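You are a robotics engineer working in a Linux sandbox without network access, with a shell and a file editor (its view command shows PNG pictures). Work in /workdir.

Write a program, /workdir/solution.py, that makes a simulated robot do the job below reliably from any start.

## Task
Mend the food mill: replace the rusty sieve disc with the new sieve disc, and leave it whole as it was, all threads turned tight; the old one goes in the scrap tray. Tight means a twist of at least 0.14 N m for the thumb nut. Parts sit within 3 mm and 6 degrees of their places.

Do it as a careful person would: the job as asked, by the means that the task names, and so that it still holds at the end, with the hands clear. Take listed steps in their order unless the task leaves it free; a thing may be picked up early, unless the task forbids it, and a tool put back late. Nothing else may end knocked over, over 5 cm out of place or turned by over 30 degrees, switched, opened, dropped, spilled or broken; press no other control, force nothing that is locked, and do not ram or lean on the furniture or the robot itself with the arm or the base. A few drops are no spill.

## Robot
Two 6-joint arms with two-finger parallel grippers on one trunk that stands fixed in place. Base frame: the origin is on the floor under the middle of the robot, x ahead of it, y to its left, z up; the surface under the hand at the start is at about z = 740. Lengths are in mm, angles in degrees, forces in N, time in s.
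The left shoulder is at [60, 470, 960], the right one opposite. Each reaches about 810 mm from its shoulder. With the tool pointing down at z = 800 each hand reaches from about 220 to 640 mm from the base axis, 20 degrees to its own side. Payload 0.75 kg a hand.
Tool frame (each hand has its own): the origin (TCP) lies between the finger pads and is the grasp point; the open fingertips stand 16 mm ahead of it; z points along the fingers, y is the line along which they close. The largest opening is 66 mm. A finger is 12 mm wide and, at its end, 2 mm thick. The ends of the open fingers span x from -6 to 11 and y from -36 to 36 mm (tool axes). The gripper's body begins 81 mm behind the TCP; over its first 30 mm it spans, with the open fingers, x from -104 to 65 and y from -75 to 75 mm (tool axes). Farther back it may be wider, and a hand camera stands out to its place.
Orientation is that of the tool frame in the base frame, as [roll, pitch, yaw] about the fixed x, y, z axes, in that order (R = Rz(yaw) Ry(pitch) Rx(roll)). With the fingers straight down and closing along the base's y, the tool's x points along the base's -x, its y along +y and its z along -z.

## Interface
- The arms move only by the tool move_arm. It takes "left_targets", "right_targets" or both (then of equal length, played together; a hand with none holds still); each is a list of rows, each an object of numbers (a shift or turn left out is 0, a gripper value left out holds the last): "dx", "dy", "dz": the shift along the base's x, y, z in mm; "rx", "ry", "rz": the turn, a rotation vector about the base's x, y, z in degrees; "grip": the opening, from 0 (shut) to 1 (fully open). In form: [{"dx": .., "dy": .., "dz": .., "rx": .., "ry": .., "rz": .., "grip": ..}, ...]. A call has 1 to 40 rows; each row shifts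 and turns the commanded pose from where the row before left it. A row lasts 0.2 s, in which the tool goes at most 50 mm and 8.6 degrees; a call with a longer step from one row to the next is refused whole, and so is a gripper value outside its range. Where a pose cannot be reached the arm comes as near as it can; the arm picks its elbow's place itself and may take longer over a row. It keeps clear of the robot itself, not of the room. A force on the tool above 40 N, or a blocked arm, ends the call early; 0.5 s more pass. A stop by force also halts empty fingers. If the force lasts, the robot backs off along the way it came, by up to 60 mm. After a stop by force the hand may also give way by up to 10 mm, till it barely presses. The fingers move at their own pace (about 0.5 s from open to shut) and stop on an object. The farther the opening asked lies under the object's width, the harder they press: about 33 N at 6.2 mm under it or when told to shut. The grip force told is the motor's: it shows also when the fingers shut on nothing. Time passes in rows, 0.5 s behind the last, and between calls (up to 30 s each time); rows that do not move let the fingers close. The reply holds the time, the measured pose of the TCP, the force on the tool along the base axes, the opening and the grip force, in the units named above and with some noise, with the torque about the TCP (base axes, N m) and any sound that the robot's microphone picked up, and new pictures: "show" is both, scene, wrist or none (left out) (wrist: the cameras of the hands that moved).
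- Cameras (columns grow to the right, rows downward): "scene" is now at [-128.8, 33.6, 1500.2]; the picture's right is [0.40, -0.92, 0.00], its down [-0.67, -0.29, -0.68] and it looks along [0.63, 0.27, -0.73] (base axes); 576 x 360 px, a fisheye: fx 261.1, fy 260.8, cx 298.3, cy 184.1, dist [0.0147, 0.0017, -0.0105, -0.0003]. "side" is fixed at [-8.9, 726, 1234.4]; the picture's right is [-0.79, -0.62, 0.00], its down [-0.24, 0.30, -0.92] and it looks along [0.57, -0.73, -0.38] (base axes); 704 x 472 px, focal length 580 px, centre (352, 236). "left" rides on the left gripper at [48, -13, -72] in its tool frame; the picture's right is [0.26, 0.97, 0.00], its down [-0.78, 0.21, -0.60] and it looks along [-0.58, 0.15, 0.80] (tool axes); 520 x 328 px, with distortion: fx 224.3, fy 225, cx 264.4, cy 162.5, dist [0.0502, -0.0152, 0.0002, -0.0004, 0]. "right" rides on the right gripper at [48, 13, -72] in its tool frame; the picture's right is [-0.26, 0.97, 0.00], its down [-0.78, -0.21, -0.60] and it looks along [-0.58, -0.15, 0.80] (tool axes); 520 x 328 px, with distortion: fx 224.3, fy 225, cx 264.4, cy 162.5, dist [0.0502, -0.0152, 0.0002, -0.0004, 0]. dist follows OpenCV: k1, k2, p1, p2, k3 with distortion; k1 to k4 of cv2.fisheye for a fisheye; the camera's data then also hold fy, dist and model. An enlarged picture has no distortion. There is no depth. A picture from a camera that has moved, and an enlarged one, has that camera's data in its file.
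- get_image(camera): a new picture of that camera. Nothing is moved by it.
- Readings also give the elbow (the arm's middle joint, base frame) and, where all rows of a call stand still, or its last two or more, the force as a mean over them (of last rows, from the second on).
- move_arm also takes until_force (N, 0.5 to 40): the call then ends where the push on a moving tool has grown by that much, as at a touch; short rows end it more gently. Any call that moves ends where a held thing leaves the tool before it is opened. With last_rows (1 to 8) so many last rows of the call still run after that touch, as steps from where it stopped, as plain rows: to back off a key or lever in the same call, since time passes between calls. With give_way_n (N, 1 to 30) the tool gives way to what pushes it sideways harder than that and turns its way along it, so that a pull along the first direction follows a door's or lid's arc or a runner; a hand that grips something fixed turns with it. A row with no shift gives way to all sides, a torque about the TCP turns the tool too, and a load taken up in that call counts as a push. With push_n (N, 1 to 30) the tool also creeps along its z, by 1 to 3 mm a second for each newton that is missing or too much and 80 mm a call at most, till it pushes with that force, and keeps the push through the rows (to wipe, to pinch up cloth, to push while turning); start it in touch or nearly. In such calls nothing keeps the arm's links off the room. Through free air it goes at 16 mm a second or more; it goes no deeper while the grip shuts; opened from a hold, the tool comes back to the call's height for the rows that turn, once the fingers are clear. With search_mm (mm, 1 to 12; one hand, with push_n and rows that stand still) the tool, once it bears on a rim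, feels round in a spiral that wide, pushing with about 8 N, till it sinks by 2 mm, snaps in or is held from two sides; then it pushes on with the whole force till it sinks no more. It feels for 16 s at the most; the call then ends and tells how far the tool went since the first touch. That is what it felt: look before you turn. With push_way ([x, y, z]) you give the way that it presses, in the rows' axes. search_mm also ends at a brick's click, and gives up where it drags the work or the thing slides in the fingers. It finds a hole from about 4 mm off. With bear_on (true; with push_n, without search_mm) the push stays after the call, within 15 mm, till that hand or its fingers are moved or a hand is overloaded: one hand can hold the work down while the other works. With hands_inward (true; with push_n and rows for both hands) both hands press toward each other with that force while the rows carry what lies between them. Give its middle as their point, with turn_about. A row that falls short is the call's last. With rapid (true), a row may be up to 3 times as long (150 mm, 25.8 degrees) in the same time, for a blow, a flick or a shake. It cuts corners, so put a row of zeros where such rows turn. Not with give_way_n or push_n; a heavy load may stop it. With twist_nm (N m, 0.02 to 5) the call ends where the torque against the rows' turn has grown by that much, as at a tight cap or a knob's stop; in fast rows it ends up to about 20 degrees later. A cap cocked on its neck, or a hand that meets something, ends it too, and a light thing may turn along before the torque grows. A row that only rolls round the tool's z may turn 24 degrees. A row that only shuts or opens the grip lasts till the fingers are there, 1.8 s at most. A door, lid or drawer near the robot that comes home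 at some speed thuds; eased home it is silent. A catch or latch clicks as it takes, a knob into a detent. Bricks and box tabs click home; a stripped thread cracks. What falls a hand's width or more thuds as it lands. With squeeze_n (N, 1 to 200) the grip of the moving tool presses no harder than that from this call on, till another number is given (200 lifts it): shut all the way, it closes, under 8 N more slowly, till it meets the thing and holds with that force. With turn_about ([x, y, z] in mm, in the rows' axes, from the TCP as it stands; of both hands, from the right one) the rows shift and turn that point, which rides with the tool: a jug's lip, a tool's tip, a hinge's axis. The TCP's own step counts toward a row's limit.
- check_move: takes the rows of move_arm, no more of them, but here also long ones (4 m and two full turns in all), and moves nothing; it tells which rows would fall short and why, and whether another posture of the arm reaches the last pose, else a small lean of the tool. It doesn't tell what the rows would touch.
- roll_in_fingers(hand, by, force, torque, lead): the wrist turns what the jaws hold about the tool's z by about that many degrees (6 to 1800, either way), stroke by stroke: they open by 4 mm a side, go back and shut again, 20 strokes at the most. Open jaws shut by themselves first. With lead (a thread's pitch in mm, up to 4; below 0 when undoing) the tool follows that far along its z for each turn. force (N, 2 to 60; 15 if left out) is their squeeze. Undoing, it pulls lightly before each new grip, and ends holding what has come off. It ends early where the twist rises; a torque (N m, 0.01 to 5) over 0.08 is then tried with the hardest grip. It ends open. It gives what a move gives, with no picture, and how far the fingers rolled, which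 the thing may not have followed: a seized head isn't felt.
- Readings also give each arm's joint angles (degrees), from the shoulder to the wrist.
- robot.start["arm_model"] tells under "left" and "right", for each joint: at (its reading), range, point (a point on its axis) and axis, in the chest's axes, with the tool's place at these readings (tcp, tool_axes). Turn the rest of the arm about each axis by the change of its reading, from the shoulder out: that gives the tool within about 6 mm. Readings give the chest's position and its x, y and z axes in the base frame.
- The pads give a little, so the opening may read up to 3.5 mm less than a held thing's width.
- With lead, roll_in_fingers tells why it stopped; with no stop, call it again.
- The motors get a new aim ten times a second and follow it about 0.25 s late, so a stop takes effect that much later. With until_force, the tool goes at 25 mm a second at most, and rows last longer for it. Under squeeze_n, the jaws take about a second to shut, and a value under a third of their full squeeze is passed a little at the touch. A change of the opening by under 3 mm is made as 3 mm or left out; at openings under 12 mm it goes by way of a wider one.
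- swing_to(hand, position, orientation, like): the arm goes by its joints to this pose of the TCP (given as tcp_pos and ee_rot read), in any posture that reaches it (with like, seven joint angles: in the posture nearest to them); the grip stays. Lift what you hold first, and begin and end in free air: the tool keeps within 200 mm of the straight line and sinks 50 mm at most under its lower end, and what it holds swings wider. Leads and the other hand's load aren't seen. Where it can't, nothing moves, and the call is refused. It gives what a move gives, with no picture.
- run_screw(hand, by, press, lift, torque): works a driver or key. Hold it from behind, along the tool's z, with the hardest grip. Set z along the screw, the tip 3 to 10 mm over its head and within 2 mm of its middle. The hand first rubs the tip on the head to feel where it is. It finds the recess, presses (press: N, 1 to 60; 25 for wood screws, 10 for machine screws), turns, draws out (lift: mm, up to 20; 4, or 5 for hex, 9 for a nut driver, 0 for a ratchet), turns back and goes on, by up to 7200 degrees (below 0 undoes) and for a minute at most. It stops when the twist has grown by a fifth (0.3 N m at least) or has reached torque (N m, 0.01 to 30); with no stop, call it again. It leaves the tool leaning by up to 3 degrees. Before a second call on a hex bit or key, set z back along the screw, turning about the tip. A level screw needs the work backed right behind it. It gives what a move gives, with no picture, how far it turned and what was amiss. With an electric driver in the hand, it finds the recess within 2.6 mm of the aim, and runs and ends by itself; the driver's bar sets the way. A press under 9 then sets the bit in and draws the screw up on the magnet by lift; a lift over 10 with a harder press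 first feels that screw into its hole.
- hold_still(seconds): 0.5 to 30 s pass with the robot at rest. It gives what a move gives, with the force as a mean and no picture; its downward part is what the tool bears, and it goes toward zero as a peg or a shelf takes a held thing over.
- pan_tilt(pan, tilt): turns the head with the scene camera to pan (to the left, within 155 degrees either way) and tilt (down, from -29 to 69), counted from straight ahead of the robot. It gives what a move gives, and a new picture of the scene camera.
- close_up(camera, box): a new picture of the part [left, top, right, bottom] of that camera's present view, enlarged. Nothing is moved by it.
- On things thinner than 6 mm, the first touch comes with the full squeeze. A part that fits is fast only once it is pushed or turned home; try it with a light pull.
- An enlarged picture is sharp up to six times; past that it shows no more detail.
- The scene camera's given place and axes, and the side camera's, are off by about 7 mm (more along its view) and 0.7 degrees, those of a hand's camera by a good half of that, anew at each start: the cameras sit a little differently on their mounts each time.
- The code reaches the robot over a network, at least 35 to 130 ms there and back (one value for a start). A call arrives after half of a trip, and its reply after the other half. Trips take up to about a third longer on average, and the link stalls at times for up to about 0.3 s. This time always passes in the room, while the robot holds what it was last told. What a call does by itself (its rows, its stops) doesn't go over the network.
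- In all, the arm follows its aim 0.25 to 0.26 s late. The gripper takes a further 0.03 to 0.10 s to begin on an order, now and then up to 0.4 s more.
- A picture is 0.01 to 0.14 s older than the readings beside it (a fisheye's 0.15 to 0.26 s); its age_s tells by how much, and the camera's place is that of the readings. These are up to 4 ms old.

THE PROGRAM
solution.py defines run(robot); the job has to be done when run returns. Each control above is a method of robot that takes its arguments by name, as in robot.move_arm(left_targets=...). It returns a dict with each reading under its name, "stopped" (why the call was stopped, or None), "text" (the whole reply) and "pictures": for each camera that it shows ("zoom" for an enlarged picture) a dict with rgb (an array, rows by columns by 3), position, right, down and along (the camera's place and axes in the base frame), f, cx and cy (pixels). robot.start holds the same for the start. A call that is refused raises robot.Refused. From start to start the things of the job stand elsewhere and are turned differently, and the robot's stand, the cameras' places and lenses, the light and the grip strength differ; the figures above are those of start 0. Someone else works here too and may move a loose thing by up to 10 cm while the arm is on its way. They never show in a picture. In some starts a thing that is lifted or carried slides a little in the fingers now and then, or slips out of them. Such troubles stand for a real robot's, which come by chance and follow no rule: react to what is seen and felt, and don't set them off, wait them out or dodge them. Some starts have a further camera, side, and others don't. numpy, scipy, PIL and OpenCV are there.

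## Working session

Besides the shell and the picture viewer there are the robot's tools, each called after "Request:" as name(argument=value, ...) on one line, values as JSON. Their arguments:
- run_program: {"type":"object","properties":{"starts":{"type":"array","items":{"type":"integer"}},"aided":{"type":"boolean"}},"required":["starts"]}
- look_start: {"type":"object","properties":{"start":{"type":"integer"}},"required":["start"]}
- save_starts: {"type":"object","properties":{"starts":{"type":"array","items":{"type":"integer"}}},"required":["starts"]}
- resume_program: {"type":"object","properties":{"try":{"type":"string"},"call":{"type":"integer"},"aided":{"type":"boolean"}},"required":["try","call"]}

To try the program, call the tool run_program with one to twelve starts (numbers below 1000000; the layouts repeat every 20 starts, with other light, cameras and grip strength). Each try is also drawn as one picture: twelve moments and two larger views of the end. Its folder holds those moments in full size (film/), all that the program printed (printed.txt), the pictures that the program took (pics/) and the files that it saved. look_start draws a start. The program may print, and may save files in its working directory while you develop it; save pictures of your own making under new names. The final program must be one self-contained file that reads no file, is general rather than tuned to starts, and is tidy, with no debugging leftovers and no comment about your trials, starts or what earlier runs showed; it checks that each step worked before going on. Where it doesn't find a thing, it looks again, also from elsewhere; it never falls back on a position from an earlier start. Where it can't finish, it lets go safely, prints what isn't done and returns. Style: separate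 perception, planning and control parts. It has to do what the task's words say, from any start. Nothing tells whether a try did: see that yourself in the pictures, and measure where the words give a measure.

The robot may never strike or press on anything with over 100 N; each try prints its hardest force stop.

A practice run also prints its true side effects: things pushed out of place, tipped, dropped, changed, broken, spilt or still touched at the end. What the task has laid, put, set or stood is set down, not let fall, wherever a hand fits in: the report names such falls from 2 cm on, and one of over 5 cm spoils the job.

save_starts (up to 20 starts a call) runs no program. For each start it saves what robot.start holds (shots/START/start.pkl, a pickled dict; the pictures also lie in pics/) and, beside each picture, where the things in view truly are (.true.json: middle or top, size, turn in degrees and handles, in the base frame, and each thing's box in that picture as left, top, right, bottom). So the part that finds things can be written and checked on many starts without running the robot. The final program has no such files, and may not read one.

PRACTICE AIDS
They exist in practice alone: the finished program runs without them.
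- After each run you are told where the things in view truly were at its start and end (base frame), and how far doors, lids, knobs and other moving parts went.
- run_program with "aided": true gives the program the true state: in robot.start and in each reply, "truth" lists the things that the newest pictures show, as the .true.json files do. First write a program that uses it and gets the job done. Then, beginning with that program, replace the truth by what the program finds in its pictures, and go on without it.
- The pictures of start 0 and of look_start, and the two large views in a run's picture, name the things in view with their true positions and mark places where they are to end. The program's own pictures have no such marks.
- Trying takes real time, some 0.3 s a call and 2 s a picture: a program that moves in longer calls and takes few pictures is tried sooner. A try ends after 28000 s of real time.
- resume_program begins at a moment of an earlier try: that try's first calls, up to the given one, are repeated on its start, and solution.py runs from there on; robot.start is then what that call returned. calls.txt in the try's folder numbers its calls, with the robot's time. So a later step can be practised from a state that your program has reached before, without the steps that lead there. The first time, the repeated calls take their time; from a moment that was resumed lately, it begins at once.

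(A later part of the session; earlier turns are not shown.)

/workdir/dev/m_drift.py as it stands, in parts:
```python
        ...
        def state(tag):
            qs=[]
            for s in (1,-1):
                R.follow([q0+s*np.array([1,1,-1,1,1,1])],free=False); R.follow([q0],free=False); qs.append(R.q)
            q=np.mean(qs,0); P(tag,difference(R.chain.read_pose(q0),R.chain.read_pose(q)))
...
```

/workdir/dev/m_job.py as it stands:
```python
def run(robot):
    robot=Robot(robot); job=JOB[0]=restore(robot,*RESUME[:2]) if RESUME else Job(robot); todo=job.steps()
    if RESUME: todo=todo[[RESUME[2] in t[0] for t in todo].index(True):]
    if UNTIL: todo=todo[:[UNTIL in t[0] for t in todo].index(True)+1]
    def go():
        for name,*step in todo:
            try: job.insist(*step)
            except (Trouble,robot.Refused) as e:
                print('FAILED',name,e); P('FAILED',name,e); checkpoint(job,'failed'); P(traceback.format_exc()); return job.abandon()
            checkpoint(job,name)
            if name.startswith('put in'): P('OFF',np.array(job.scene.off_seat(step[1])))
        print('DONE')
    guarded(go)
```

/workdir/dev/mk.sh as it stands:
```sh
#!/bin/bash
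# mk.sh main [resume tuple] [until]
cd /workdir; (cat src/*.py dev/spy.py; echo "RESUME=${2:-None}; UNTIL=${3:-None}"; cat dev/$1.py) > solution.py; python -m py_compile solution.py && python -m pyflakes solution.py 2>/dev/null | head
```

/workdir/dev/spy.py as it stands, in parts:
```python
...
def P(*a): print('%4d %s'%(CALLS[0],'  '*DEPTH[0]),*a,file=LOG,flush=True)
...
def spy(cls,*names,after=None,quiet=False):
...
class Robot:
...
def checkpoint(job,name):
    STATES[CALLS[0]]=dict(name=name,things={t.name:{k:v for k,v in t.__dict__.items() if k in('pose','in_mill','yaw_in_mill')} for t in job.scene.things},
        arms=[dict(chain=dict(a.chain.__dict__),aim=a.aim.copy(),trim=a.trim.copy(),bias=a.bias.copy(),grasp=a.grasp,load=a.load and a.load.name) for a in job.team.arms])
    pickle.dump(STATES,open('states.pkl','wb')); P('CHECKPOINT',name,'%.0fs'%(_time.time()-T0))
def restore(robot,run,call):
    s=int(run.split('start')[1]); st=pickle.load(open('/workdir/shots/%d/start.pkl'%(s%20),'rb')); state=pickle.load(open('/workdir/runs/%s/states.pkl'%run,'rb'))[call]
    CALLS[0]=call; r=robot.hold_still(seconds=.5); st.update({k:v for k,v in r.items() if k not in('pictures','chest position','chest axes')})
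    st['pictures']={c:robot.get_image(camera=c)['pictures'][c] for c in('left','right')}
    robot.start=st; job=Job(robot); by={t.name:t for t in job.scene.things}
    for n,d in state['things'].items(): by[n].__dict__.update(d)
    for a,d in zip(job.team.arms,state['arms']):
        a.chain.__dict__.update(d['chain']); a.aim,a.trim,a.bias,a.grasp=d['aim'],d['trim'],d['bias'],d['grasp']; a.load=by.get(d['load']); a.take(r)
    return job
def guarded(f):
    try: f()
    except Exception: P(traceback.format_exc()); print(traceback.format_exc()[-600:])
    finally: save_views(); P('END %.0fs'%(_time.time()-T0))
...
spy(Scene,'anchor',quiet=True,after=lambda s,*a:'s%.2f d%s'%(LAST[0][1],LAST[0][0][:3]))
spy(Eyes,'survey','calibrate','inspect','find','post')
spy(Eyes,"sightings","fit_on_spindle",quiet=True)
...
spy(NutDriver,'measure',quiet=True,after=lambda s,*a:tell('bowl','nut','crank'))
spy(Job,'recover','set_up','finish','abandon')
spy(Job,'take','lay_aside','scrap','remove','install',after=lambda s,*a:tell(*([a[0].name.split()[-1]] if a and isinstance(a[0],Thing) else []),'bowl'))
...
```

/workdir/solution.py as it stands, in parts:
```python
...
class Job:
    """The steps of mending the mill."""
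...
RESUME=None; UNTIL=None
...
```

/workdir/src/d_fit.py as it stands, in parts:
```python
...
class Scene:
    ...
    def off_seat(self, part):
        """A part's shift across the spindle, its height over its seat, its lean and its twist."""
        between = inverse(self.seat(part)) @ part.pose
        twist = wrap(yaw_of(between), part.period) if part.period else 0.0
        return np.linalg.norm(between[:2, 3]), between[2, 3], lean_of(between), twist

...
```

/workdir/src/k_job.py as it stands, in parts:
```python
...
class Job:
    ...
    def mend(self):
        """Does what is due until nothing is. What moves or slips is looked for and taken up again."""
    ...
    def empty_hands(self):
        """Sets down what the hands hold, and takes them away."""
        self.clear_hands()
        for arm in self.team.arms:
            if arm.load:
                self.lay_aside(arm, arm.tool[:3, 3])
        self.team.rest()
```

```bash
cd /workdir; cat src/h_eyes.py src/i_hand.py src/j_nut.py
```

```text
# =============================================================================
# Looking: which pictures to take, and what to learn from them
# =============================================================================

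class Eyes:
    """Takes pictures and keeps the scene up to date."""

    def __init__(self, robot, team, scene):
        self.robot, self.team, self.scene = robot, team, scene

    def look(self, arm, points=None, margin=12.0):
        view, other = arm.look(points, margin), self.team.other(arm)
        view.hands += hand_at(other.tool, other.opening)
        return view

    def overviews(self):
        """Enlarged pictures of the bench from the head, with the arms out of the way."""
        self.team.rest()
        lens = View(self.robot.pan_tilt(pan=0, tilt=52)["pictures"]["scene"])
        return [View(self.robot.close_up(camera="scene", box=box_round(
            lens, box((220, 800), (y - 260, y + 260), (BENCH, BENCH + 100)), 0))["pictures"]["zoom"])
                for y in (-370, 0, 370)]

    def tour(self, middle):
        """Pictures of the bench from the hands, one after another, beginning near a point."""
        spots = grid((320, -440), (700, 440), 220)
        for spot in sorted(spots, key=lambda spot: np.linalg.norm(spot - middle)):
            for arm in self.team.nearest_first(spot):
                options = viewpoints(arm.chain, self.team.things(), spot, 330, (65,))
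                if options:
                    self.team.travel(arm, max(options, key=lambda option: option[0])[2])
                    yield [self.look(arm)]
                    break

    def sightings(self, thing, views, rests, low=(215, -640), high=(820, 640)):
        """The poses that a thing may have, by each of these views alone: best first, with their support."""
        spacing = float(np.clip(thing.radius / 6, 3, 10))
        turns = [upright(0, 0, 0, yaw) @ rest for rest in rests
                 for yaw in np.arange(0, 360 if lean_of(rest) % 179 > 1 else max(thing.period, 1), 8)]
        spots, found = grid(low, high, spacing), []
        for view in views:
            seen = spots[view.inside(view.project(spots), 10)]
            seen = seen[~self.scene.covered(thing, seen + 0.4 * thing.height * UP, view.eye)]
            for guess in scan(thing, view, turns, seen, spacing, 5) if len(seen) else []:
                at, support = fit(thing.shape, guess, [view], freedom(1.3 * spacing, 6), self.scene.placed(thing))
                found.append((at, support * self.scene.evident(thing, at, [view])))
        others = self.team.things(thing, *self.scene.carried_by(thing))
        return sorted((entry for entry in found if others.room([(thing.shape, entry[0])], 5, 0) > -6),
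                      key=lambda entry: -entry[1])

    def survey(self):
        """Finds the things, calibrates the arms, and learns how the mill is put together."""
        scene = self.scene
        for arm in self.team.arms:
            arm.swing(resting_posture(arm.chain))
        views = self.overviews()
        for thing in (scene.bowl, scene.leaflet, scene.tray, scene.new):
            found = self.sightings(thing, views, [np.eye(4)])
            if found and found[0][1] > 0.25:
                thing.pose = found[0][0]
        self.calibrate()
        views = self.confirm(scene.bowl)
        for part in (scene.bridge, scene.nut, scene.old, scene.crank, scene.paddle):
            part.in_mill, part.pose = True, scene.seat(part)
            if part in (scene.crank, scene.paddle):
                part.pose, _ = self.fit_on_spindle(part, views)
                part.yaw_in_mill = yaw_of(inverse(scene.bowl.pose) @ part.pose)
        for thing in (scene.new, scene.tray):
            self.confirm(thing)

    def fit_on_spindle(self, part, views, heights=(0,)):
        """The pose on the spindle at which a part fits some views best, and its support."""
        guesses = [self.scene.seat(part) @ upright(0, 0, height, yaw) for height in heights
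                   for yaw in wrap(np.arange(0, max(part.period, 1), 15), part.period or 360)]
        return max((fit(part.shape, guess, views, freedom(1, 9, 2, 3), self.scene.placed(part), 1)
                    for guess in guesses), key=lambda entry: entry[1])

    def calibrate(self):
        views = []
        for arm in self.team.arms:
            for q in calibration_postures(arm.chain, self.team.things()):
                self.team.travel(arm, q)
                views.append(arm.look())
            self.team.travel(arm, resting_posture(arm.chain))
        if calibrate({arm.side: arm.chain for arm in self.team.arms}, views) > 0.6:
            raise Trouble("the hands' cameras could not be calibrated")

    def circle(self, thing, count, elevations):
        """Pictures of a thing's place from several sides, by a hand that can get there."""
        middle = carry(thing.pose, (0, 0, thing.height / 2))
        for arm in self.team.nearest_first(middle):
            options = viewpoints(arm.chain, self.team.things(), middle, 190 + min(thing.radius, 100), elevations)
            options = [(comfort - 100 * self.scene.covered(thing, middle[None], eye)[0], azimuth_of(middle - eye), q)
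                       for comfort, eye, q in options]
            views, sides = [], []
            while options and len(views) < count:
                _, side, q = max(options, key=lambda option: option[0] + 0.4 * min(
                    [90] + [abs(wrap(option[1] - side)) for side in sides]))
                self.team.travel(arm, q)
                sides.append(side)
                views.append(self.look(arm, thing.outline, 40 * (thing.radius < 150)))
            if views:
                return views
        return []

    def inspect(self, thing, elevations=(40, 55, 70)):
        """Has a close look at a thing; gives the views if they show it near its pose."""
        if thing.pose is None:
            return None
        views, origin = self.circle(thing, 2, elevations), thing.pose[:3, 3]
        reach = 35 + (thing.radius if thing.seat else 0)
        found = [fit(thing.shape, guess, views, freedom(3, 3), self.scene.placed(thing))
                 for guess, _ in self.sightings(thing, views, rests_of(thing), origin - reach, origin + reach)[:4]]
        found = [(at, support * self.scene.evident(thing, at, views)) for at, support in found]
        at, support = max(found, key=lambda entry: entry[1], default=(None, 0))
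        if support > 0.2 and thing.seat:
            at, support = fit(thing.shape, at, views, wobble(thing, at, 4, 6), self.scene.placed(thing))
        if support < 0.35:
            return None
        self.scene.put(thing, at)
        return views

    def peer(self, part):
        """Looks into the bowl from all sides for a part that has fallen; gives the views if they show it."""
        scene = self.scene
        part.pose, part.astray = None, False
        views = self.circle(scene.bowl, 4, (55, 70))
        self.follow_mill(views, 8)
        if scene.paddle.in_mill:
            scene.paddle.pose, _ = self.fit_on_spindle(scene.paddle, views)
        at, support = fit_in_bowl(part, views, scene.bowl.pose, scene.placed())
        if support < 0.36:
            return None
        part.pose, part.astray = at, True
        return views

    def on_spindle(self, part):
        """Whether a part is still on the spindle."""
        part.pose = self.scene.seat(part)
        views = self.confirm(self.scene.bowl, (55, 70))
        part.pose, support = self.fit_on_spindle(part, views, (0, 4, 8, 12))
        part.in_mill = support * self.scene.evident(part, part.pose, views) > 0.35
        return part.in_mill

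    def find(self, thing):
        """Looks all over for a thing that isn't where it was; gives the views that show it, or None."""
        def follow_up(views):
            for guess, support in self.sightings(thing, views, rests_of(thing))[:4]:
                if support > 0.25 and all(np.linalg.norm(guess[:3, 3] - spot) > 35 for spot in tried):
                    tried.append(guess[:3, 3])
                    self.scene.put(thing, guess)
                    confirmed = self.inspect(thing)
                    if confirmed:
                        return confirmed

        middle, tried = np.zeros(3) if thing.pose is None else thing.pose[:3, 3], []
        searches = [lambda: follow_up(self.overviews()), lambda: thing.seat and self.peer(thing)]
        for search in searches[::-1] if thing.astray else searches:
            views = search()
            if views:
                return views
        return next(filter(None, map(follow_up, self.tour(middle))), None)

    def confirm(self, thing, elevations=(40, 55, 70)):
        """Close views of a thing, wherever it now is."""
        views = self.inspect(thing, elevations) or self.find(thing)
        if not views:
            raise Trouble(f"the {thing.name} is nowhere to be seen")
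        return views

    def post(self, worker):
        """Has the other arm watch the top of the mill, across the worker's line of sight; None if it can't."""
        watcher = self.team.other(worker)
        top = carry(self.scene.bowl.pose, (0, 0, 140))
        along = azimuth_of(top - worker.camera[:3, 3])

        def crossing(eye):
            return abs(np.sin(np.radians(azimuth_of(top - eye) - along)))

        x, y, depth = carry(inverse(watcher.camera), top)
        if 260 < depth < 350 and max(abs(x), abs(y + 0.25 * depth)) < 40 and crossing(watcher.camera[:3, 3]) > 0.7:
            return watcher
        options = viewpoints(watcher.chain, self.team.things(), top, 310, (20, 28))
        for _, _, q in sorted(options, key=lambda option: -option[0] - 30 * crossing(option[1])):
            path = self.team.gap(watcher, q) > 35 and self.team.way(watcher, q)
            if path:
                self.team.go(watcher, path)
                return watcher

    def watch(self, watcher, *parts):
        """A picture of the mill's upper half and of these parts."""
        top = carry(self.scene.bowl.pose, box((-100, 100), (-70, 70), (RIM,)))
        return self.look(watcher, np.vstack([top, carry(self.scene.bowl.pose, [(0, 0, TIP + 10)]),
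                                             *[part.outline for part in parts]]), 5)

    def follow_mill(self, views, shift):
        """Fits the mill anew, and makes the views agree on it."""
        scene = self.scene
        if not any(scene.refit(scene.bowl, [view], freedom(shift, shift / 2 + 1)) for view in views):
            raise Lost(scene.bowl)
        if len(views) > 1:
            for view in views:
                scene.anchor(view)
            scene.refit(scene.bowl, views, freedom(1, 1))

    def check_grip(self, arm, views, share=1.0):
        """Sees how the held part sits in the fingers; False if the views don't show it there."""
        part = arm.load
        if not self.scene.refit(part, views, share * slips(part, arm.tool), least=0.28):
            return False
        arm.grasp = inverse(part.pose) @ arm.tool
        return True


# =============================================================================
# Control: taking, leaving and seating parts
# =============================================================================

class Handler:
    """Moves parts between the mill and the bench, guided by the cameras."""

    def __init__(self, team, eyes, scene):
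        self.team, self.eyes, self.scene = team, eyes, scene

    def hover_over(self, part):
        """How far over its grasp a hand can safely look at a part."""
        if part.in_mill:
            return max(HOVER, TIP + 22 - part.seat - part.grip)
        return max(HOVER + 15, way_out(self.scene, part))

    def locate(self, arm, part, shift):
        """Sees from where the hand is just where a part lies."""
        scene = self.scene
        if part.in_mill or part.astray:
            view = self.eyes.look(arm, scene.bowl.outline, 0)
            self.eyes.follow_mill([view], shift)
            found = part.astray or scene.refit(part, [view], freedom(1.5, 8, 3, 4), least=0.25)
        else:
            found = scene.refit(part, [self.eyes.look(arm, part.outline, shift + 5)], freedom(shift, 6, 2))
        if not found:
            raise Lost(part)

    def pick(self, arm, part, grasp):
        """Takes a part by its hub and lifts it clear."""
        arm.focus = PAD
        self.team.travel(arm, arm.chain.posture(raised(standing(part) @ grasp, self.hover_over(part))))
        self.locate(arm, part, 8)
        arm.grip(part.width + SPARE)
        arm.slide(raised(standing(part) @ grasp, 24), 15, across=1.5, height=3, angle=1.5)
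        self.locate(arm, part, 3)
        arm.slide(raised(standing(part) @ grasp, 8), 8, across=1.0, height=3, angle=1.0)
        if arm.slide(standing(part) @ grasp, 8) > 4 or abs(arm.grip(0) - part.width + 1.5) > 3:
            raise Lost(part)
        arm.load, arm.grasp = part, grasp
        self.lift(arm)

    def lift(self, arm):
        """Draws the held part straight up, off the spindle or the bench; leaves it if it sticks."""
        part, start = arm.load, arm.tool
        height = max(way_out(self.scene, part), 10)
        for rise_to in np.linspace(9, height, int(height / 25) + 2):
            arm.follow(arm.line(raised(start, rise_to), 6), free=False)
            if arm.force[2] < -4:
                arm.lower(start, past=0)
                self.withdraw(arm, part)
                raise Stuck(part)
        part.in_mill = part.astray = False

    def withdraw(self, arm, part):
        """Opens the fingers and takes them up, away from a part."""
        arm.load = None
        arm.grip(part.width + SPARE)
        arm.follow(straight(arm.chain, arm.q, self.hover_over(part) * UP))

    def feel_grip(self, arm):
        """Looks how the held part sits in the fingers."""
        view = self.eyes.look(arm, arm.load.outline, 15)
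        return self.eyes.check_grip(arm, [view]) or self.eyes.check_grip(arm, [view], 2.0)

    def put_down(self, arm, at, into=None):
        """Sets the held part down at a pose, which may be inside some thing, and lets go."""
        part = arm.load
        self.team.travel(arm, arm.chain.posture(raised(at @ arm.grasp, HOVER)))
        self.feel_grip(arm)
        if into and not self.scene.refit(into, [self.eyes.look(arm, into.outline)], freedom(8, 4), least=0.25):
            raise Lost(into)
        arm.focus = inverse(arm.grasp)[:3, 3]
        arm.slide(raised(at @ arm.grasp, 12), 10, across=2, height=3, angle=1)
        arm.lower(at @ arm.grasp)
        self.withdraw(arm, part)
        part.pose = pose((*part.pose[:2, 3], at[2, 3]), at[:3, :3])

    def align(self, arm, watcher, goal, height):
        """Brings the held part in line with the spindle, at a height over its seat."""
        part = arm.load
        for _ in range(4):
            views = [self.eyes.look(arm, np.vstack([self.scene.bowl.outline, part.outline]), 0)]
            views += [self.eyes.watch(watcher, part)] if watcher else []
            self.eyes.follow_mill(views, 3)
            if not (self.eyes.check_grip(arm, views, 0.5) or self.eyes.check_grip(arm, views, 1.5)):
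                raise Trouble(f"the {part.name} can't be seen in the fingers")
            arm.focus = carry(inverse(arm.grasp), (0, 0, part.bore))
            error = arm.error(goal(height))
            if np.linalg.norm(error[:2]) < 0.5 and np.linalg.norm(error[3:]) < 1.0:
                break
            arm.settle(goal(height), across=0.4, height=2.5, angle=0.6)
            if np.linalg.norm(error[:2]) < 1.5 and np.linalg.norm(error[3:]) < 2.0:
                break

    def thread_on(self, arm):
        """Lowers the held part over the spindle onto its seat."""
        part = arm.load

        def goal(height):
            return raised(self.scene.seat(part), height) @ arm.grasp

        self.team.travel(arm, arm.chain.posture(goal(lift_for(part))))
        self.feel_grip(arm)
        gates, setbacks = list(part.gates), 0
        arm.slide(goal(lift_for(part)), 10, across=1.5, height=3, angle=1.5)
        height, watcher = lift_for(part), self.eyes.post(arm)
        while True:
            self.align(arm, watcher, goal, height)
            gates = [gate for gate in gates if gate + 6 < height]
            stop = gates[0] + 5 if gates else part.rest
            part.in_mill = stop < part.gates[0]
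            left = arm.lower(goal(stop), past=0 if gates else 6)
            if left < 3 and not gates:
                return
            setbacks += left >= 3
            if setbacks > 6:
                raise Trouble(f"the {part.name} doesn't go onto its seat")
            height = stop + left + (6 if left >= 3 else 0)
            if left >= 3:
                arm.follow(arm.line(goal(height), 6), free=False)

    def swing_crank(self, twist):
        """Turns the crank back by a twist, or some of it: the fingers shut gently round where its knob belongs."""
        scene, crank = self.scene, self.scene.crank
        goal = scene.seat(crank) @ upright(0, 0, 0, twist - np.clip(twist, -14, 14))
        space = self.team.things(crank)
        for arm in self.team.nearest_first(goal[:3, 3]):
            tools = [goal @ grasp_at(KNOB, azimuth, tilt) for azimuth in (0, 180) for tilt in (0, 15, -15, 30)]
            tools = [tool for tool in tools
                     if ease(arm.chain, tool, raised(tool, 35)) > 0 and space.room(hand_at(tool, OPEN)) > 3]
            if tools:
                arm.focus = PAD
                self.team.travel(arm, arm.chain.posture(raised(tools[0], 35)))
                arm.grip(OPEN)
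                arm.slide(tools[0], 8, across=0.6, height=3, angle=1.5)
                arm.grip(KNOB_WIDTH, 3)
                arm.grip(KNOB_WIDTH + SPARE)
                arm.follow(straight(arm.chain, arm.q, 35 * UP))
                return
        raise Trouble("the crank's knob is out of reach")


class NutDriver:
    """Turns the thumb nut stroke by stroke, bearing down on it so that the mill stays put."""

    PITCH = 1.0
    PRESS = 7.0                         # N; more where the nut is tight
    TIGHT = 0.28                        # N m

    def __init__(self, team, eyes, scene):
        self.team, self.eyes, self.scene, self.nut = team, eyes, scene, scene.nut
        self.arm = self.tilt = self.azimuths = None
        self.tight = False

    def plan(self):
        """Chooses the arm, and the sweep of its strokes."""
        top = raised(self.scene.seat(self.nut), self.nut.rest)
        options = [(*stroke_range(arm.chain, top), arm) for arm in self.team.nearest_first(top[:3, 3])]
        options = [option for option in options if option[1]]
        if not options:
            raise Trouble("no arm can turn the thumb nut")
        self.tilt, self.azimuths, self.arm = max(options, key=lambda option: len(option[1]) // 4 - option[0])

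    def tool_at(self, azimuth):
        return stroke_pose(self.nut.pose, azimuth, self.tilt)

    @property
    def azimuth(self):
        middle = np.mean(self.azimuths)
        return middle + wrap(azimuth_of(-self.arm.tool[:3, 0]) - middle)

    def measure(self, shift=4):
        """Sees from the hand where the mill is; gives the nut's height over its seat."""
        scene, nut = self.scene, self.nut
        view = self.eyes.look(self.arm, scene.bowl.outline, 0)
        self.eyes.follow_mill([view], shift)
        nut.pose = raised(scene.seat(nut), scene.off_seat(nut)[1])
        if not scene.refit(nut, [view], np.diag([0.4, 0.4, shift, 0, 0, 0])[:3], least=0.25):
            raise Lost(nut)
        return scene.off_seat(nut)[1]

    def approach(self, azimuth):
        """Brings the open fingers round the nut."""
        arm = self.arm
        arm.focus = np.zeros(3)
        self.team.travel(arm, posture_over(arm.chain, self.tool_at(azimuth), 35))
        self.measure(8)
        arm.grip(self.nut.width + 12)
        arm.slide(raised(self.tool_at(azimuth), 15), 10, across=1.0, height=3, angle=1.0)
        arm.slide(self.tool_at(azimuth), 8, across=1.0, height=2, angle=1.0)

    def grasp(self, azimuth, firm):
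        """Centres the fingers on the nut, shuts them and bears down."""
        arm = self.arm
        arm.settle(self.tool_at(azimuth), across=0.5, height=1.2, angle=0.6)
        if abs(arm.grip(0, 30) - self.nut.width + 1) > 2.5:
            raise Lost(self.nut)
        arm.press(self.PRESS + 5 * firm)

    def turn_to(self, azimuth, step=23.0, **options):
        """Turns the hand, as it stands, about the spindle; False if the robot stopped it."""
        arm, path = self.arm, [self.arm.q]
        way, hub = azimuth - self.azimuth, pose(carry(arm.tool, (0, 0, PAD[2])))
        for by in np.linspace(0, way, int(abs(way) / step) + 2)[1:]:
            path.append(arm.chain.true_joints(hub @ upright(0, 0, 0, by) @ inverse(hub) @ arm.tool, path[-1])
                        if self.tilt else arm.q - by * np.eye(6)[5])
            if path[-1] is None:
                raise Trouble("the arm can't follow the thumb nut round")
        return arm.follow(path[1:], free=False, **options)

    def stroke(self, end, **options):
        """Turns the nut briskly; False if the robot stopped it."""
        return self.turn_to((self.azimuth + end) / 2, **options) and self.turn_to(end, **options)

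    def let_go(self):
        self.arm.relax()
        self.arm.grip(self.nut.width + 12)

    def leave(self):
        self.arm.follow(straight(self.arm.chain, self.arm.q, 35 * UP))

    def unscrew(self):
        """Undoes the nut until it rises no more."""
        self.plan()
        self.tight = False
        start, end = self.azimuths[0], self.azimuths[-1]
        rise = self.PITCH * (end - start) / 360
        self.approach(start)
        heights = [self.measure()]
        while len(heights) < 3 or heights[-1] < 0.7 * self.nut.rest or heights[-1] - heights[-3] > 1.2 * rise:
            if len(heights) * rise > 2.5 * self.nut.rest:
                raise Trouble("the thumb nut doesn't come loose")
            firm = heights[-1] < 1.2 and heights[-1] - heights[0] < 0.5
            self.grasp(start, firm)
            if not firm or self.turn_to(start + 40, 4):
                self.stroke(end)
            self.let_go()
            self.turn_to(start)
            heights.append(self.measure())
        self.leave()

    def creep(self, end):
        """Turns the nut on by little steps, while the fingers stay in place on it; True once it is tight."""
        arm, lowest, twists = self.arm, self.arm.tool[2, 3] - 4, [0.0]
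        while self.azimuth > end and arm.tool[2, 3] > lowest and len(twists) < 60:
            if not self.turn_to(self.azimuth - (2 if twists[-1] > self.TIGHT else 4 if twists[-1] > 0.1 else 12), 6):
                break
            twists.append(arm.torque[2])
            if min(twists[-2:]) > self.TIGHT:
                return True
        return False

    def screw_on(self):
        """Runs the nut down its thread and turns it tight."""
        self.plan()
        start, end = self.azimuths[-1], self.azimuths[0]
        drop = self.PITCH * (start - end) / 360
        self.approach(start)
        checked = tight = False
        for _ in range(int(2.5 * self.nut.rest / drop)):
            careful = self.measure() < drop + 0.8 or checked
            self.grasp(start, careful)
            tight = careful and self.creep(end)
            checked = not careful and not self.stroke(end, twist_nm=0.2)
            self.let_go()
            if tight:
                break
            self.turn_to(start)
        self.tight = tight and self.measure() < 1.5
        self.leave()
```

```bash
cd /workdir/dev; cat ed.py; cat lg.sh; cat > e1.py <<'EOF'
import re
s=open('spy.py').read()
s=s.replace("if k in('pose','in_mill','yaw_in_mill')} for t in job.scene.things},","if k in('pose','in_mill','yaw_in_mill','missing','astray')} for t in job.scene.things},job=(job.surveyed,job.scrapped,job.checked,job.driver.tight),")
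s=s.replace("    for n,d in state['things'].items(): by[n].__dict__.update(d)\n","    for n,d in state['things'].items(): by[n].__dict__.update(d)\n    job.surveyed,job.scrapped,job.checked,job.driver.tight=state.get('job',(True,False,False,False))\n")
s=s.replace("spy(Eyes,'survey','calibrate','inspect','find','post')","spy(Eyes,'survey','calibrate','inspect','find','post','peer','on_spindle')")
s=s.replace("spy(Job,'recover','set_up','finish','abandon')","spy(Job,'recover','set_up','rescue','check','tighten','uncover','empty_hands','clear_hands')")
s+='''
def stepwise(job,until=None):
    due=job.due; last=[None]
    def d():
        r=due(); name=r[0][0] if r else 'end'
        if last[0]!=CALLS[0]:
            last[0]=CALLS[0]; checkpoint(job,'next: '+name)
            if job.surveyed: P('SEATS',{p.name:np.round(job.scene.off_seat(p),1).tolist() for p in job.scene.parts if p.in_mill and p.pose is not None})
        return [] if until and until in name else r
    job.due=d
    try: job.mend(); print('DONE')
    except (Trouble,job.robot.Refused) as e:
        job.due=due; print('FAILED',e,[w for w,*_ in job.due()]); P('FAILED',e); checkpoint(job,'failed'); P(traceback.format_exc()); job.empty_hands()
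'''
open('spy.py','w').write(s)
open('m_job.py','w').write('''def run(robot):
    robot=Robot(robot); job=JOB[0]=restore(robot,*RESUME[:2]) if RESUME else Job(robot)
    guarded(lambda: stepwise(job,UNTIL))
''')
EOF
python e1.py; cd ..; dev/mk.sh m_job; nproc
```

```text
def sub(f,a,b,n=1):
    s=open('/workdir/src/'+f).read(); assert a in s,(f,a); open('/workdir/src/'+f,'w').write(s.replace(a,b,n))
def between(f,a,b,new):
    s=open('/workdir/src/'+f).read(); i=s.index(a); j=s.index(b,i) if b else len(s); open('/workdir/src/'+f,'w').write(s[:i]+new+s[j:])
#!/bin/bash
# lg.sh run from to
awk -v a=${2:-0} -v b=${3:-99999} '$1 ~ /^[0-9]+$/ && $1>=a && $1<=b' /workdir/runs/$1/log.txt | grep -v "anchor\|post(\|= post\|Traceback" | grep -v "${4:-zzzz}" | sed 's/  */ /g; s/\[ /[/g; s/food //; s/thumb //' | cut -c1-${W:-170}
2
```

Request:
run_program(starts=[4,9,0,1,10,11,12,13], aided=true)

```text
start 4: the program ran to its end; ended at 1424 s after 512 calls; force stops 0; side effects: none; picture: runs/034_start4/film.png
truly, at the start (base frame, mm): food mill bowl middle [365.0, 0.0, 821.0], turned -65.0 degrees; sieve disc middle [476.0, -279.0, 753.0], turned -96.0 degrees; mill paddle middle [386.0, -54.0, 821.0], turned -65.0 degrees; mill bridge middle [381.0, -43.0, 843.0], turned -65.0 degrees; mill crank middle [374.0, -71.0, 883.0], turned -105.0 degrees; thumb nut middle [381.0, -43.0, 894.0], turned -65.0 degrees; rusty sieve disc middle [381.0, -43.0, 786.0], turned -65.0 degrees; scrap tray top [425.0, 295.0, 744.0], turned -90.0 degrees; scrap tray middle [425.0, 295.0, 752.0], turned -90.0 degrees
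truly, at the end (base frame, mm): food mill bowl middle [365.0, -1.0, 821.0], turned -65.0 degrees; sieve disc middle [476.0, -279.0, 753.0], turned -96.0 degrees; mill paddle middle [286.0, -236.0, 784.0], turned -135.0 degrees; mill bridge middle [490.0, -437.0, 751.0], turned -175.0 degrees; mill crank middle [320.0, -357.0, 759.0], turned -109.0 degrees; thumb nut middle [376.0, -212.0, 748.0], turned -151.0 degrees; rusty sieve disc middle [380.0, -45.0, 786.0], turned -65.0 degrees; scrap tray top [425.0, 295.0, 744.0], turned -90.0 degrees; scrap tray middle [425.0, 295.0, 752.0], turned -90.0 degrees
FAILED too much went wrong ['find the food mill', 'put the rusty disc in the scrap tray', 'put on the new disc', 'put on the paddle', 'put on the bridge', 'put on the crank', 'put on the thumb nut', 'turn the thumb nut tight', 'check the mill']

start 9: the program ran to its end; ended at 1683 s after 924 calls; force stops 0; side effects: none; picture: runs/034_start9/film.png
truly, at the start (base frame, mm): food mill bowl middle [413.0, 56.0, 821.0], turned -91.0 degrees; sieve disc middle [423.0, -216.0, 753.0], turned 178.0 degrees; mill paddle middle [408.0, -2.0, 821.0], turned -91.0 degrees; mill bridge middle [408.0, 9.0, 843.0], turned -91.0 degrees; mill crank middle [390.0, -12.0, 883.0], turned -131.0 degrees; thumb nut middle [408.0, 9.0, 894.0], turned -91.0 degrees; rusty sieve disc middle [408.0, 9.0, 786.0], turned -91.0 degrees; scrap tray top [425.0, 295.0, 744.0], turned -90.0 degrees; scrap tray middle [425.0, 295.0, 752.0], turned -90.0 degrees; leaflet middle [664.0, 68.0, 873.0], turned -85.0 degrees
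truly, at the end (base frame, mm): food mill bowl middle [401.0, 37.0, 821.0], turned -96.0 degrees; sieve disc middle [392.0, -8.0, 786.0], turned -109.0 degrees; mill paddle middle [390.0, -20.0, 821.0], turned -98.0 degrees; mill bridge middle [392.0, -8.0, 843.0], turned -96.0 degrees; mill crank middle [371.0, -28.0, 883.0], turned -139.0 degrees; thumb nut middle [392.0, -9.0, 894.0], turned 154.0 degrees; rusty sieve disc middle [425.0, 294.0, 757.0], turned 142.0 degrees; scrap tray top [426.0, 295.0, 744.0], turned -90.0 degrees; scrap tray middle [426.0, 295.0, 752.0], turned -90.0 degrees
DONE

start 0: the program ran to its end; ended at 850 s after 400 calls; force stops 0; side effects: none; picture: runs/034_start0/film.png
truly, at the start (base frame, mm): food mill bowl middle [439.0, -46.0, 821.0], turned -48.0 degrees; sieve disc middle [534.0, -342.0, 753.0], turned 177.0 degrees; mill paddle middle [475.0, -92.0, 821.0], turned -48.0 degrees; mill bridge middle [467.0, -83.0, 843.0], turned -48.0 degrees; mill crank middle [468.0, -112.0, 883.0], turned -88.0 degrees; thumb nut middle [467.0, -83.0, 894.0], turned -48.0 degrees; rusty sieve disc middle [467.0, -83.0, 786.0], turned -48.0 degrees; scrap tray top [525.0, 295.0, 744.0], turned -90.0 degrees
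truly, at the end (base frame, mm): food mill bowl middle [438.0, -51.0, 821.0], turned -52.0 degrees; sieve disc middle [534.0, -342.0, 753.0], turned 177.0 degrees; mill paddle middle [474.0, -495.0, 784.0], turned -133.0 degrees; mill bridge middle [323.0, -221.0, 751.0], turned -77.0 degrees; mill crank middle [357.0, -389.0, 759.0], turned -167.0 degrees; thumb nut middle [441.0, -264.0, 748.0], turned 162.0 degrees; rusty sieve disc middle [463.0, -89.0, 786.0], turned -63.0 degrees; scrap tray top [525.0, 295.0, 744.0], turned -90.0 degrees; scrap tray middle [525.0, 295.0, 752.0], turned -90.0 degrees
FAILED the rusty disc has fallen so that it can't be taken ['find the rusty disc', 'take the rusty disc out of the bowl', 'put the rusty disc in the scrap tray', 'put on the new disc', 'put on the paddle', 'put on the bridge', 'put on the crank', 'put on the thumb nut', 'turn the thumb nut tight', 'check the mill']

start 1: the program ran to its end; ended at 1291 s after 715 calls; force stops 0; side effects: none; picture: runs/034_start1/film.png
truly, at the start (base frame, mm): food mill bowl middle [381.0, 5.0, 821.0], turned -121.0 degrees; sieve disc middle [454.0, -295.0, 753.0], turned -134.0 degrees; mill paddle middle [347.0, -43.0, 821.0], turned -121.0 degrees; mill bridge middle [353.0, -33.0, 843.0], turned -121.0 degrees; mill crank middle [327.0, -42.0, 883.0], turned -161.0 degrees; thumb nut middle [353.0, -33.0, 894.0], turned -121.0 degrees; rusty sieve disc middle [353.0, -33.0, 786.0], turned -121.0 degrees; scrap tray top [475.0, 295.0, 744.0], turned -90.0 degrees; scrap tray middle [475.0, 295.0, 752.0], turned -90.0 degrees; leaflet middle [735.0, -155.0, 873.0], turned -83.0 degrees
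truly, at the end (base frame, mm): food mill bowl middle [381.0, 0.0, 821.0], turned -123.0 degrees; sieve disc middle [353.0, -36.0, 786.0], turned -49.0 degrees; mill paddle middle [346.0, -47.0, 821.0], turned -122.0 degrees; mill bridge middle [352.0, -37.0, 843.0], turned -123.0 degrees; mill crank middle [325.0, -46.0, 883.0], turned -163.0 degrees; thumb nut middle [352.0, -37.0, 894.0], turned 70.0 degrees; rusty sieve disc middle [475.0, 294.0, 757.0], turned -145.0 degrees; scrap tray top [475.0, 295.0, 744.0], turned -90.0 degrees; scrap tray middle [475.0, 295.0, 752.0], turned -90.0 degrees
DONE

start 10: the program ran to its end; ended at 1471 s after 801 calls; force stops 0; side effects: none; picture: runs/034_start10/film.png
truly, at the start (base frame, mm): food mill bowl middle [419.0, -95.0, 821.0], turned -130.0 degrees; sieve disc middle [506.0, -428.0, 753.0], turned -37.0 degrees; mill paddle middle [379.0, -137.0, 821.0], turned -130.0 degrees; mill bridge middle [386.0, -128.0, 843.0], turned -130.0 degrees; mill crank middle [358.0, -133.0, 883.0], turned -169.0 degrees; thumb nut middle [386.0, -128.0, 894.0], turned -130.0 degrees; rusty sieve disc middle [386.0, -128.0, 786.0], turned -130.0 degrees; scrap tray top [525.0, 195.0, 744.0], turned -90.0 degrees; scrap tray middle [525.0, 195.0, 752.0], turned -90.0 degrees
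truly, at the end (base frame, mm): food mill bowl middle [420.0, -103.0, 821.0], turned -133.0 degrees; sieve disc middle [386.0, -134.0, 786.0], turned -25.0 degrees; mill paddle middle [378.0, -143.0, 821.0], turned -133.0 degrees; mill bridge middle [386.0, -133.0, 843.0], turned -133.0 degrees; mill crank middle [357.0, -138.0, 883.0], turned -173.0 degrees; thumb nut middle [386.0, -134.0, 894.0], turned -1.0 degrees; rusty sieve disc middle [527.0, 193.0, 757.0], turned -121.0 degrees; scrap tray top [525.0, 195.0, 744.0], turned -90.0 degrees; scrap tray middle [525.0, 195.0, 752.0], turned -90.0 degrees
DONE

start 11: the program ran to its end; ended at 1286 s after 690 calls; force stops 0; side effects: none; picture: runs/034_start11/film.png
truly, at the start (base frame, mm): food mill bowl middle [352.0, -77.0, 821.0], turned -41.0 degrees; sieve disc middle [502.0, -418.0, 753.0], turned 37.0 degrees; mill paddle middle [394.0, -118.0, 821.0], turned -41.0 degrees; mill bridge middle [385.0, -110.0, 843.0], turned -41.0 degrees; mill crank middle [389.0, -138.0, 883.0], turned -81.0 degrees; thumb nut middle [385.0, -110.0, 894.0], turned -41.0 degrees; rusty sieve disc middle [385.0, -110.0, 786.0], turned -41.0 degrees; scrap tray top [525.0, 195.0, 744.0], turned -90.0 degrees; scrap tray middle [525.0, 195.0, 752.0], turned -90.0 degrees
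truly, at the end (base frame, mm): food mill bowl middle [353.0, -80.0, 821.0], turned -44.0 degrees; sieve disc middle [384.0, -115.0, 786.0], turned 110.0 degrees; mill paddle middle [392.0, -123.0, 821.0], turned -45.0 degrees; mill bridge middle [384.0, -115.0, 843.0], turned -43.0 degrees; mill crank middle [388.0, -143.0, 883.0], turned -82.0 degrees; thumb nut middle [384.0, -115.0, 894.0], turned -6.0 degrees; rusty sieve disc middle [527.0, 193.0, 757.0], turned 34.0 degrees; scrap tray top [525.0, 195.0, 744.0], turned -90.0 degrees; scrap tray middle [525.0, 195.0, 752.0], turned -90.0 degrees
DONE

start 12: the program ran to its end; ended at 1648 s after 912 calls; force stops 0; side effects: none; picture: runs/034_start12/film.png
truly, at the start (base frame, mm): food mill bowl middle [342.0, -88.0, 821.0], turned -76.0 degrees; sieve disc middle [408.0, -370.0, 753.0], turned 19.0 degrees; mill paddle middle [352.0, -145.0, 821.0], turned -76.0 degrees; mill bridge middle [349.0, -134.0, 843.0], turned -76.0 degrees; mill crank middle [337.0, -159.0, 883.0], turned -116.0 degrees; thumb nut middle [349.0, -134.0, 894.0], turned -76.0 degrees; rusty sieve disc middle [349.0, -134.0, 786.0], turned -76.0 degrees; scrap tray top [425.0, 195.0, 744.0], turned -90.0 degrees; scrap tray middle [425.0, 195.0, 752.0], turned -90.0 degrees; leaflet middle [659.0, -172.0, 873.0], turned -88.0 degrees
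truly, at the end (base frame, mm): food mill bowl middle [341.0, -92.0, 821.0], turned -79.0 degrees; sieve disc middle [347.0, -138.0, 786.0], turned 42.0 degrees; mill paddle middle [349.0, -150.0, 821.0], turned -77.0 degrees; mill bridge middle [347.0, -139.0, 843.0], turned -79.0 degrees; mill crank middle [333.0, -163.0, 883.0], turned -119.0 degrees; thumb nut middle [347.0, -138.0, 894.0], turned -86.0 degrees; rusty sieve disc middle [427.0, 192.0, 757.0], turned 129.0 degrees; scrap tray top [425.0, 195.0, 744.0], turned -90.0 degrees; scrap tray middle [425.0, 195.0, 752.0], turned -90.0 degrees
DONE

start 13: the program ran to its end; ended at 1449 s after 777 calls; force stops 0; side effects: none; picture: runs/034_start13/film.png
truly, at the start (base frame, mm): food mill bowl middle [421.0, -58.0, 821.0], turned -93.0 degrees; sieve disc middle [334.0, -361.0, 753.0], turned -35.0 degrees; mill paddle middle [414.0, -116.0, 821.0], turned -93.0 degrees; mill bridge middle [415.0, -105.0, 843.0], turned -93.0 degrees; mill crank middle [395.0, -126.0, 883.0], turned -133.0 degrees; thumb nut middle [415.0, -105.0, 894.0], turned -93.0 degrees; rusty sieve disc middle [415.0, -105.0, 786.0], turned -93.0 degrees; scrap tray top [425.0, 195.0, 744.0], turned -90.0 degrees; scrap tray middle [425.0, 195.0, 752.0], turned -90.0 degrees; leaflet middle [676.0, -83.0, 873.0], turned -88.0 degrees
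truly, at the end (base frame, mm): food mill bowl middle [418.0, -71.0, 821.0], turned -100.0 degrees; sieve disc middle [407.0, -115.0, 786.0], turned 35.0 degrees; mill paddle middle [405.0, -127.0, 821.0], turned -99.0 degrees; mill bridge middle [407.0, -114.0, 843.0], turned -100.0 degrees; mill crank middle [385.0, -134.0, 883.0], turned -141.0 degrees; thumb nut middle [406.0, -116.0, 894.0], turned 81.0 degrees; rusty sieve disc middle [426.0, 193.0, 757.0], turned -54.0 degrees; scrap tray top [425.0, 195.0, 744.0], turned -90.0 degrees; scrap tray middle [425.0, 195.0, 752.0], turned -90.0 degrees
DONE
```

```bash
cd /workdir; grep -n "CHECKPOINT\|!!" runs/034_start4/log.txt | cut -c1-150 | tail -50; echo; grep -n "CHECKPOINT\|!!" runs/034_start0/log.txt | cut -c1-150 | tail -30
```

```text
670: 447  !! scrap Lost [the food mill is not where it was]
671: 447  CHECKPOINT next: find the food mill 618s
678: 452  CHECKPOINT next: put the rusty disc in the scrap tray 626s
685: 455        !! locate Lost [the food mill is not where it was]
686: 455      !! pick Lost [the food mill is not where it was]
687: 455    !! take Lost [the food mill is not where it was]
688: 455  !! scrap Lost [the food mill is not where it was]
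689: 455  CHECKPOINT next: find the food mill 630s
696: 460  CHECKPOINT next: put the rusty disc in the scrap tray 637s
703: 463        !! locate Lost [the food mill is not where it was]
704: 463      !! pick Lost [the food mill is not where it was]
705: 463    !! take Lost [the food mill is not where it was]
706: 463  !! scrap Lost [the food mill is not where it was]
707: 463  CHECKPOINT next: find the food mill 641s
714: 468  CHECKPOINT next: put the rusty disc in the scrap tray 649s
721: 471        !! locate Lost [the food mill is not where it was]
722: 471      !! pick Lost [the food mill is not where it was]
723: 471    !! take Lost [the food mill is not where it was]
724: 471  !! scrap Lost [the food mill is not where it was]
725: 471  CHECKPOINT next: find the food mill 653s
732: 476  CHECKPOINT next: put the rusty disc in the scrap tray 660s
739: 479        !! locate Lost [the food mill is not where it was]
740: 479      !! pick Lost [the food mill is not where it was]
741: 479    !! take Lost [the food mill is not where it was]
742: 479  !! scrap Lost [the food mill is not where it was]
743: 479  CHECKPOINT next: find the food mill 664s
750: 484  CHECKPOINT next: put the rusty disc in the scrap tray 670s
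757: 487        !! locate Lost [the food mill is not where it was]
758: 487      !! pick Lost [the food mill is not where it was]
759: 487    !! take Lost [the food mill is not where it was]
760: 487  !! scrap Lost [the food mill is not where it was]
761: 487  CHECKPOINT next: find the food mill 675s
768: 492  CHECKPOINT next: put the rusty disc in the scrap tray 681s
775: 495        !! locate Lost [the food mill is not where it was]
776: 495      !! pick Lost [the food mill is not where it was]
777: 495    !! take Lost [the food mill is not where it was]
778: 495  !! scrap Lost [the food mill is not where it was]
779: 495  CHECKPOINT next: find the food mill 684s
786: 500  CHECKPOINT next: put the rusty disc in the scrap tray 691s
793: 503        !! locate Lost [the food mill is not where it was]
794: 503      !! pick Lost [the food mill is not where it was]
795: 503    !! take Lost [the food mill is not where it was]
796: 503  !! scrap Lost [the food mill is not where it was]
797: 503  CHECKPOINT next: find the food mill 695s
804: 508  CHECKPOINT next: put the rusty disc in the scrap tray 701s
811: 511        !! locate Lost [the food mill is not where it was]
812: 511      !! pick Lost [the food mill is not where it was]
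813: 511    !! take Lost [the food mill is not where it was]
814: 511  !! scrap Lost [the food mill is not where it was]
816: 511  CHECKPOINT failed 705s

1:   0  CHECKPOINT next: find the things 1s
20:  68  CHECKPOINT next: take off the thumb nut 143s
151: 206  CHECKPOINT next: take off the crank 291s
180: 230  CHECKPOINT next: take off the bridge 311s
209: 254  CHECKPOINT next: take off the paddle 332s
238: 279  CHECKPOINT next: put the rusty disc in the scrap tray 353s
254: 291        !! lift Dropped [the rusty disc is not where it was]
255: 291      !! pick Dropped [the rusty disc is not where it was]
256: 291    !! take Dropped [the rusty disc is not where it was]
257: 291  !! scrap Dropped [the rusty disc is not where it was]
258: 291  CHECKPOINT next: find the rusty disc 364s
289: 330  !! recover Trouble [the rusty disc is nowhere to be seen]
292: 332  CHECKPOINT next: find the food mill 419s
299: 336  CHECKPOINT next: find the rusty disc 425s
323: 367  !! recover Trouble [the rusty disc is nowhere to be seen]
326: 369  CHECKPOINT next: find the food mill 472s
333: 373  CHECKPOINT next: find the rusty disc 478s
348: 386  CHECKPOINT next: take the rusty disc out of the bowl 498s
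355: 386  !! rescue Trouble [the rusty disc has fallen so that it can't be taken]
358: 387  CHECKPOINT next: find the food mill 501s
365: 391  CHECKPOINT next: find the rusty disc 507s
379: 399  CHECKPOINT next: take the rusty disc out of the bowl 523s
386: 399  !! rescue Trouble [the rusty disc has fallen so that it can't be taken]
388: 399  CHECKPOINT failed 523s
```

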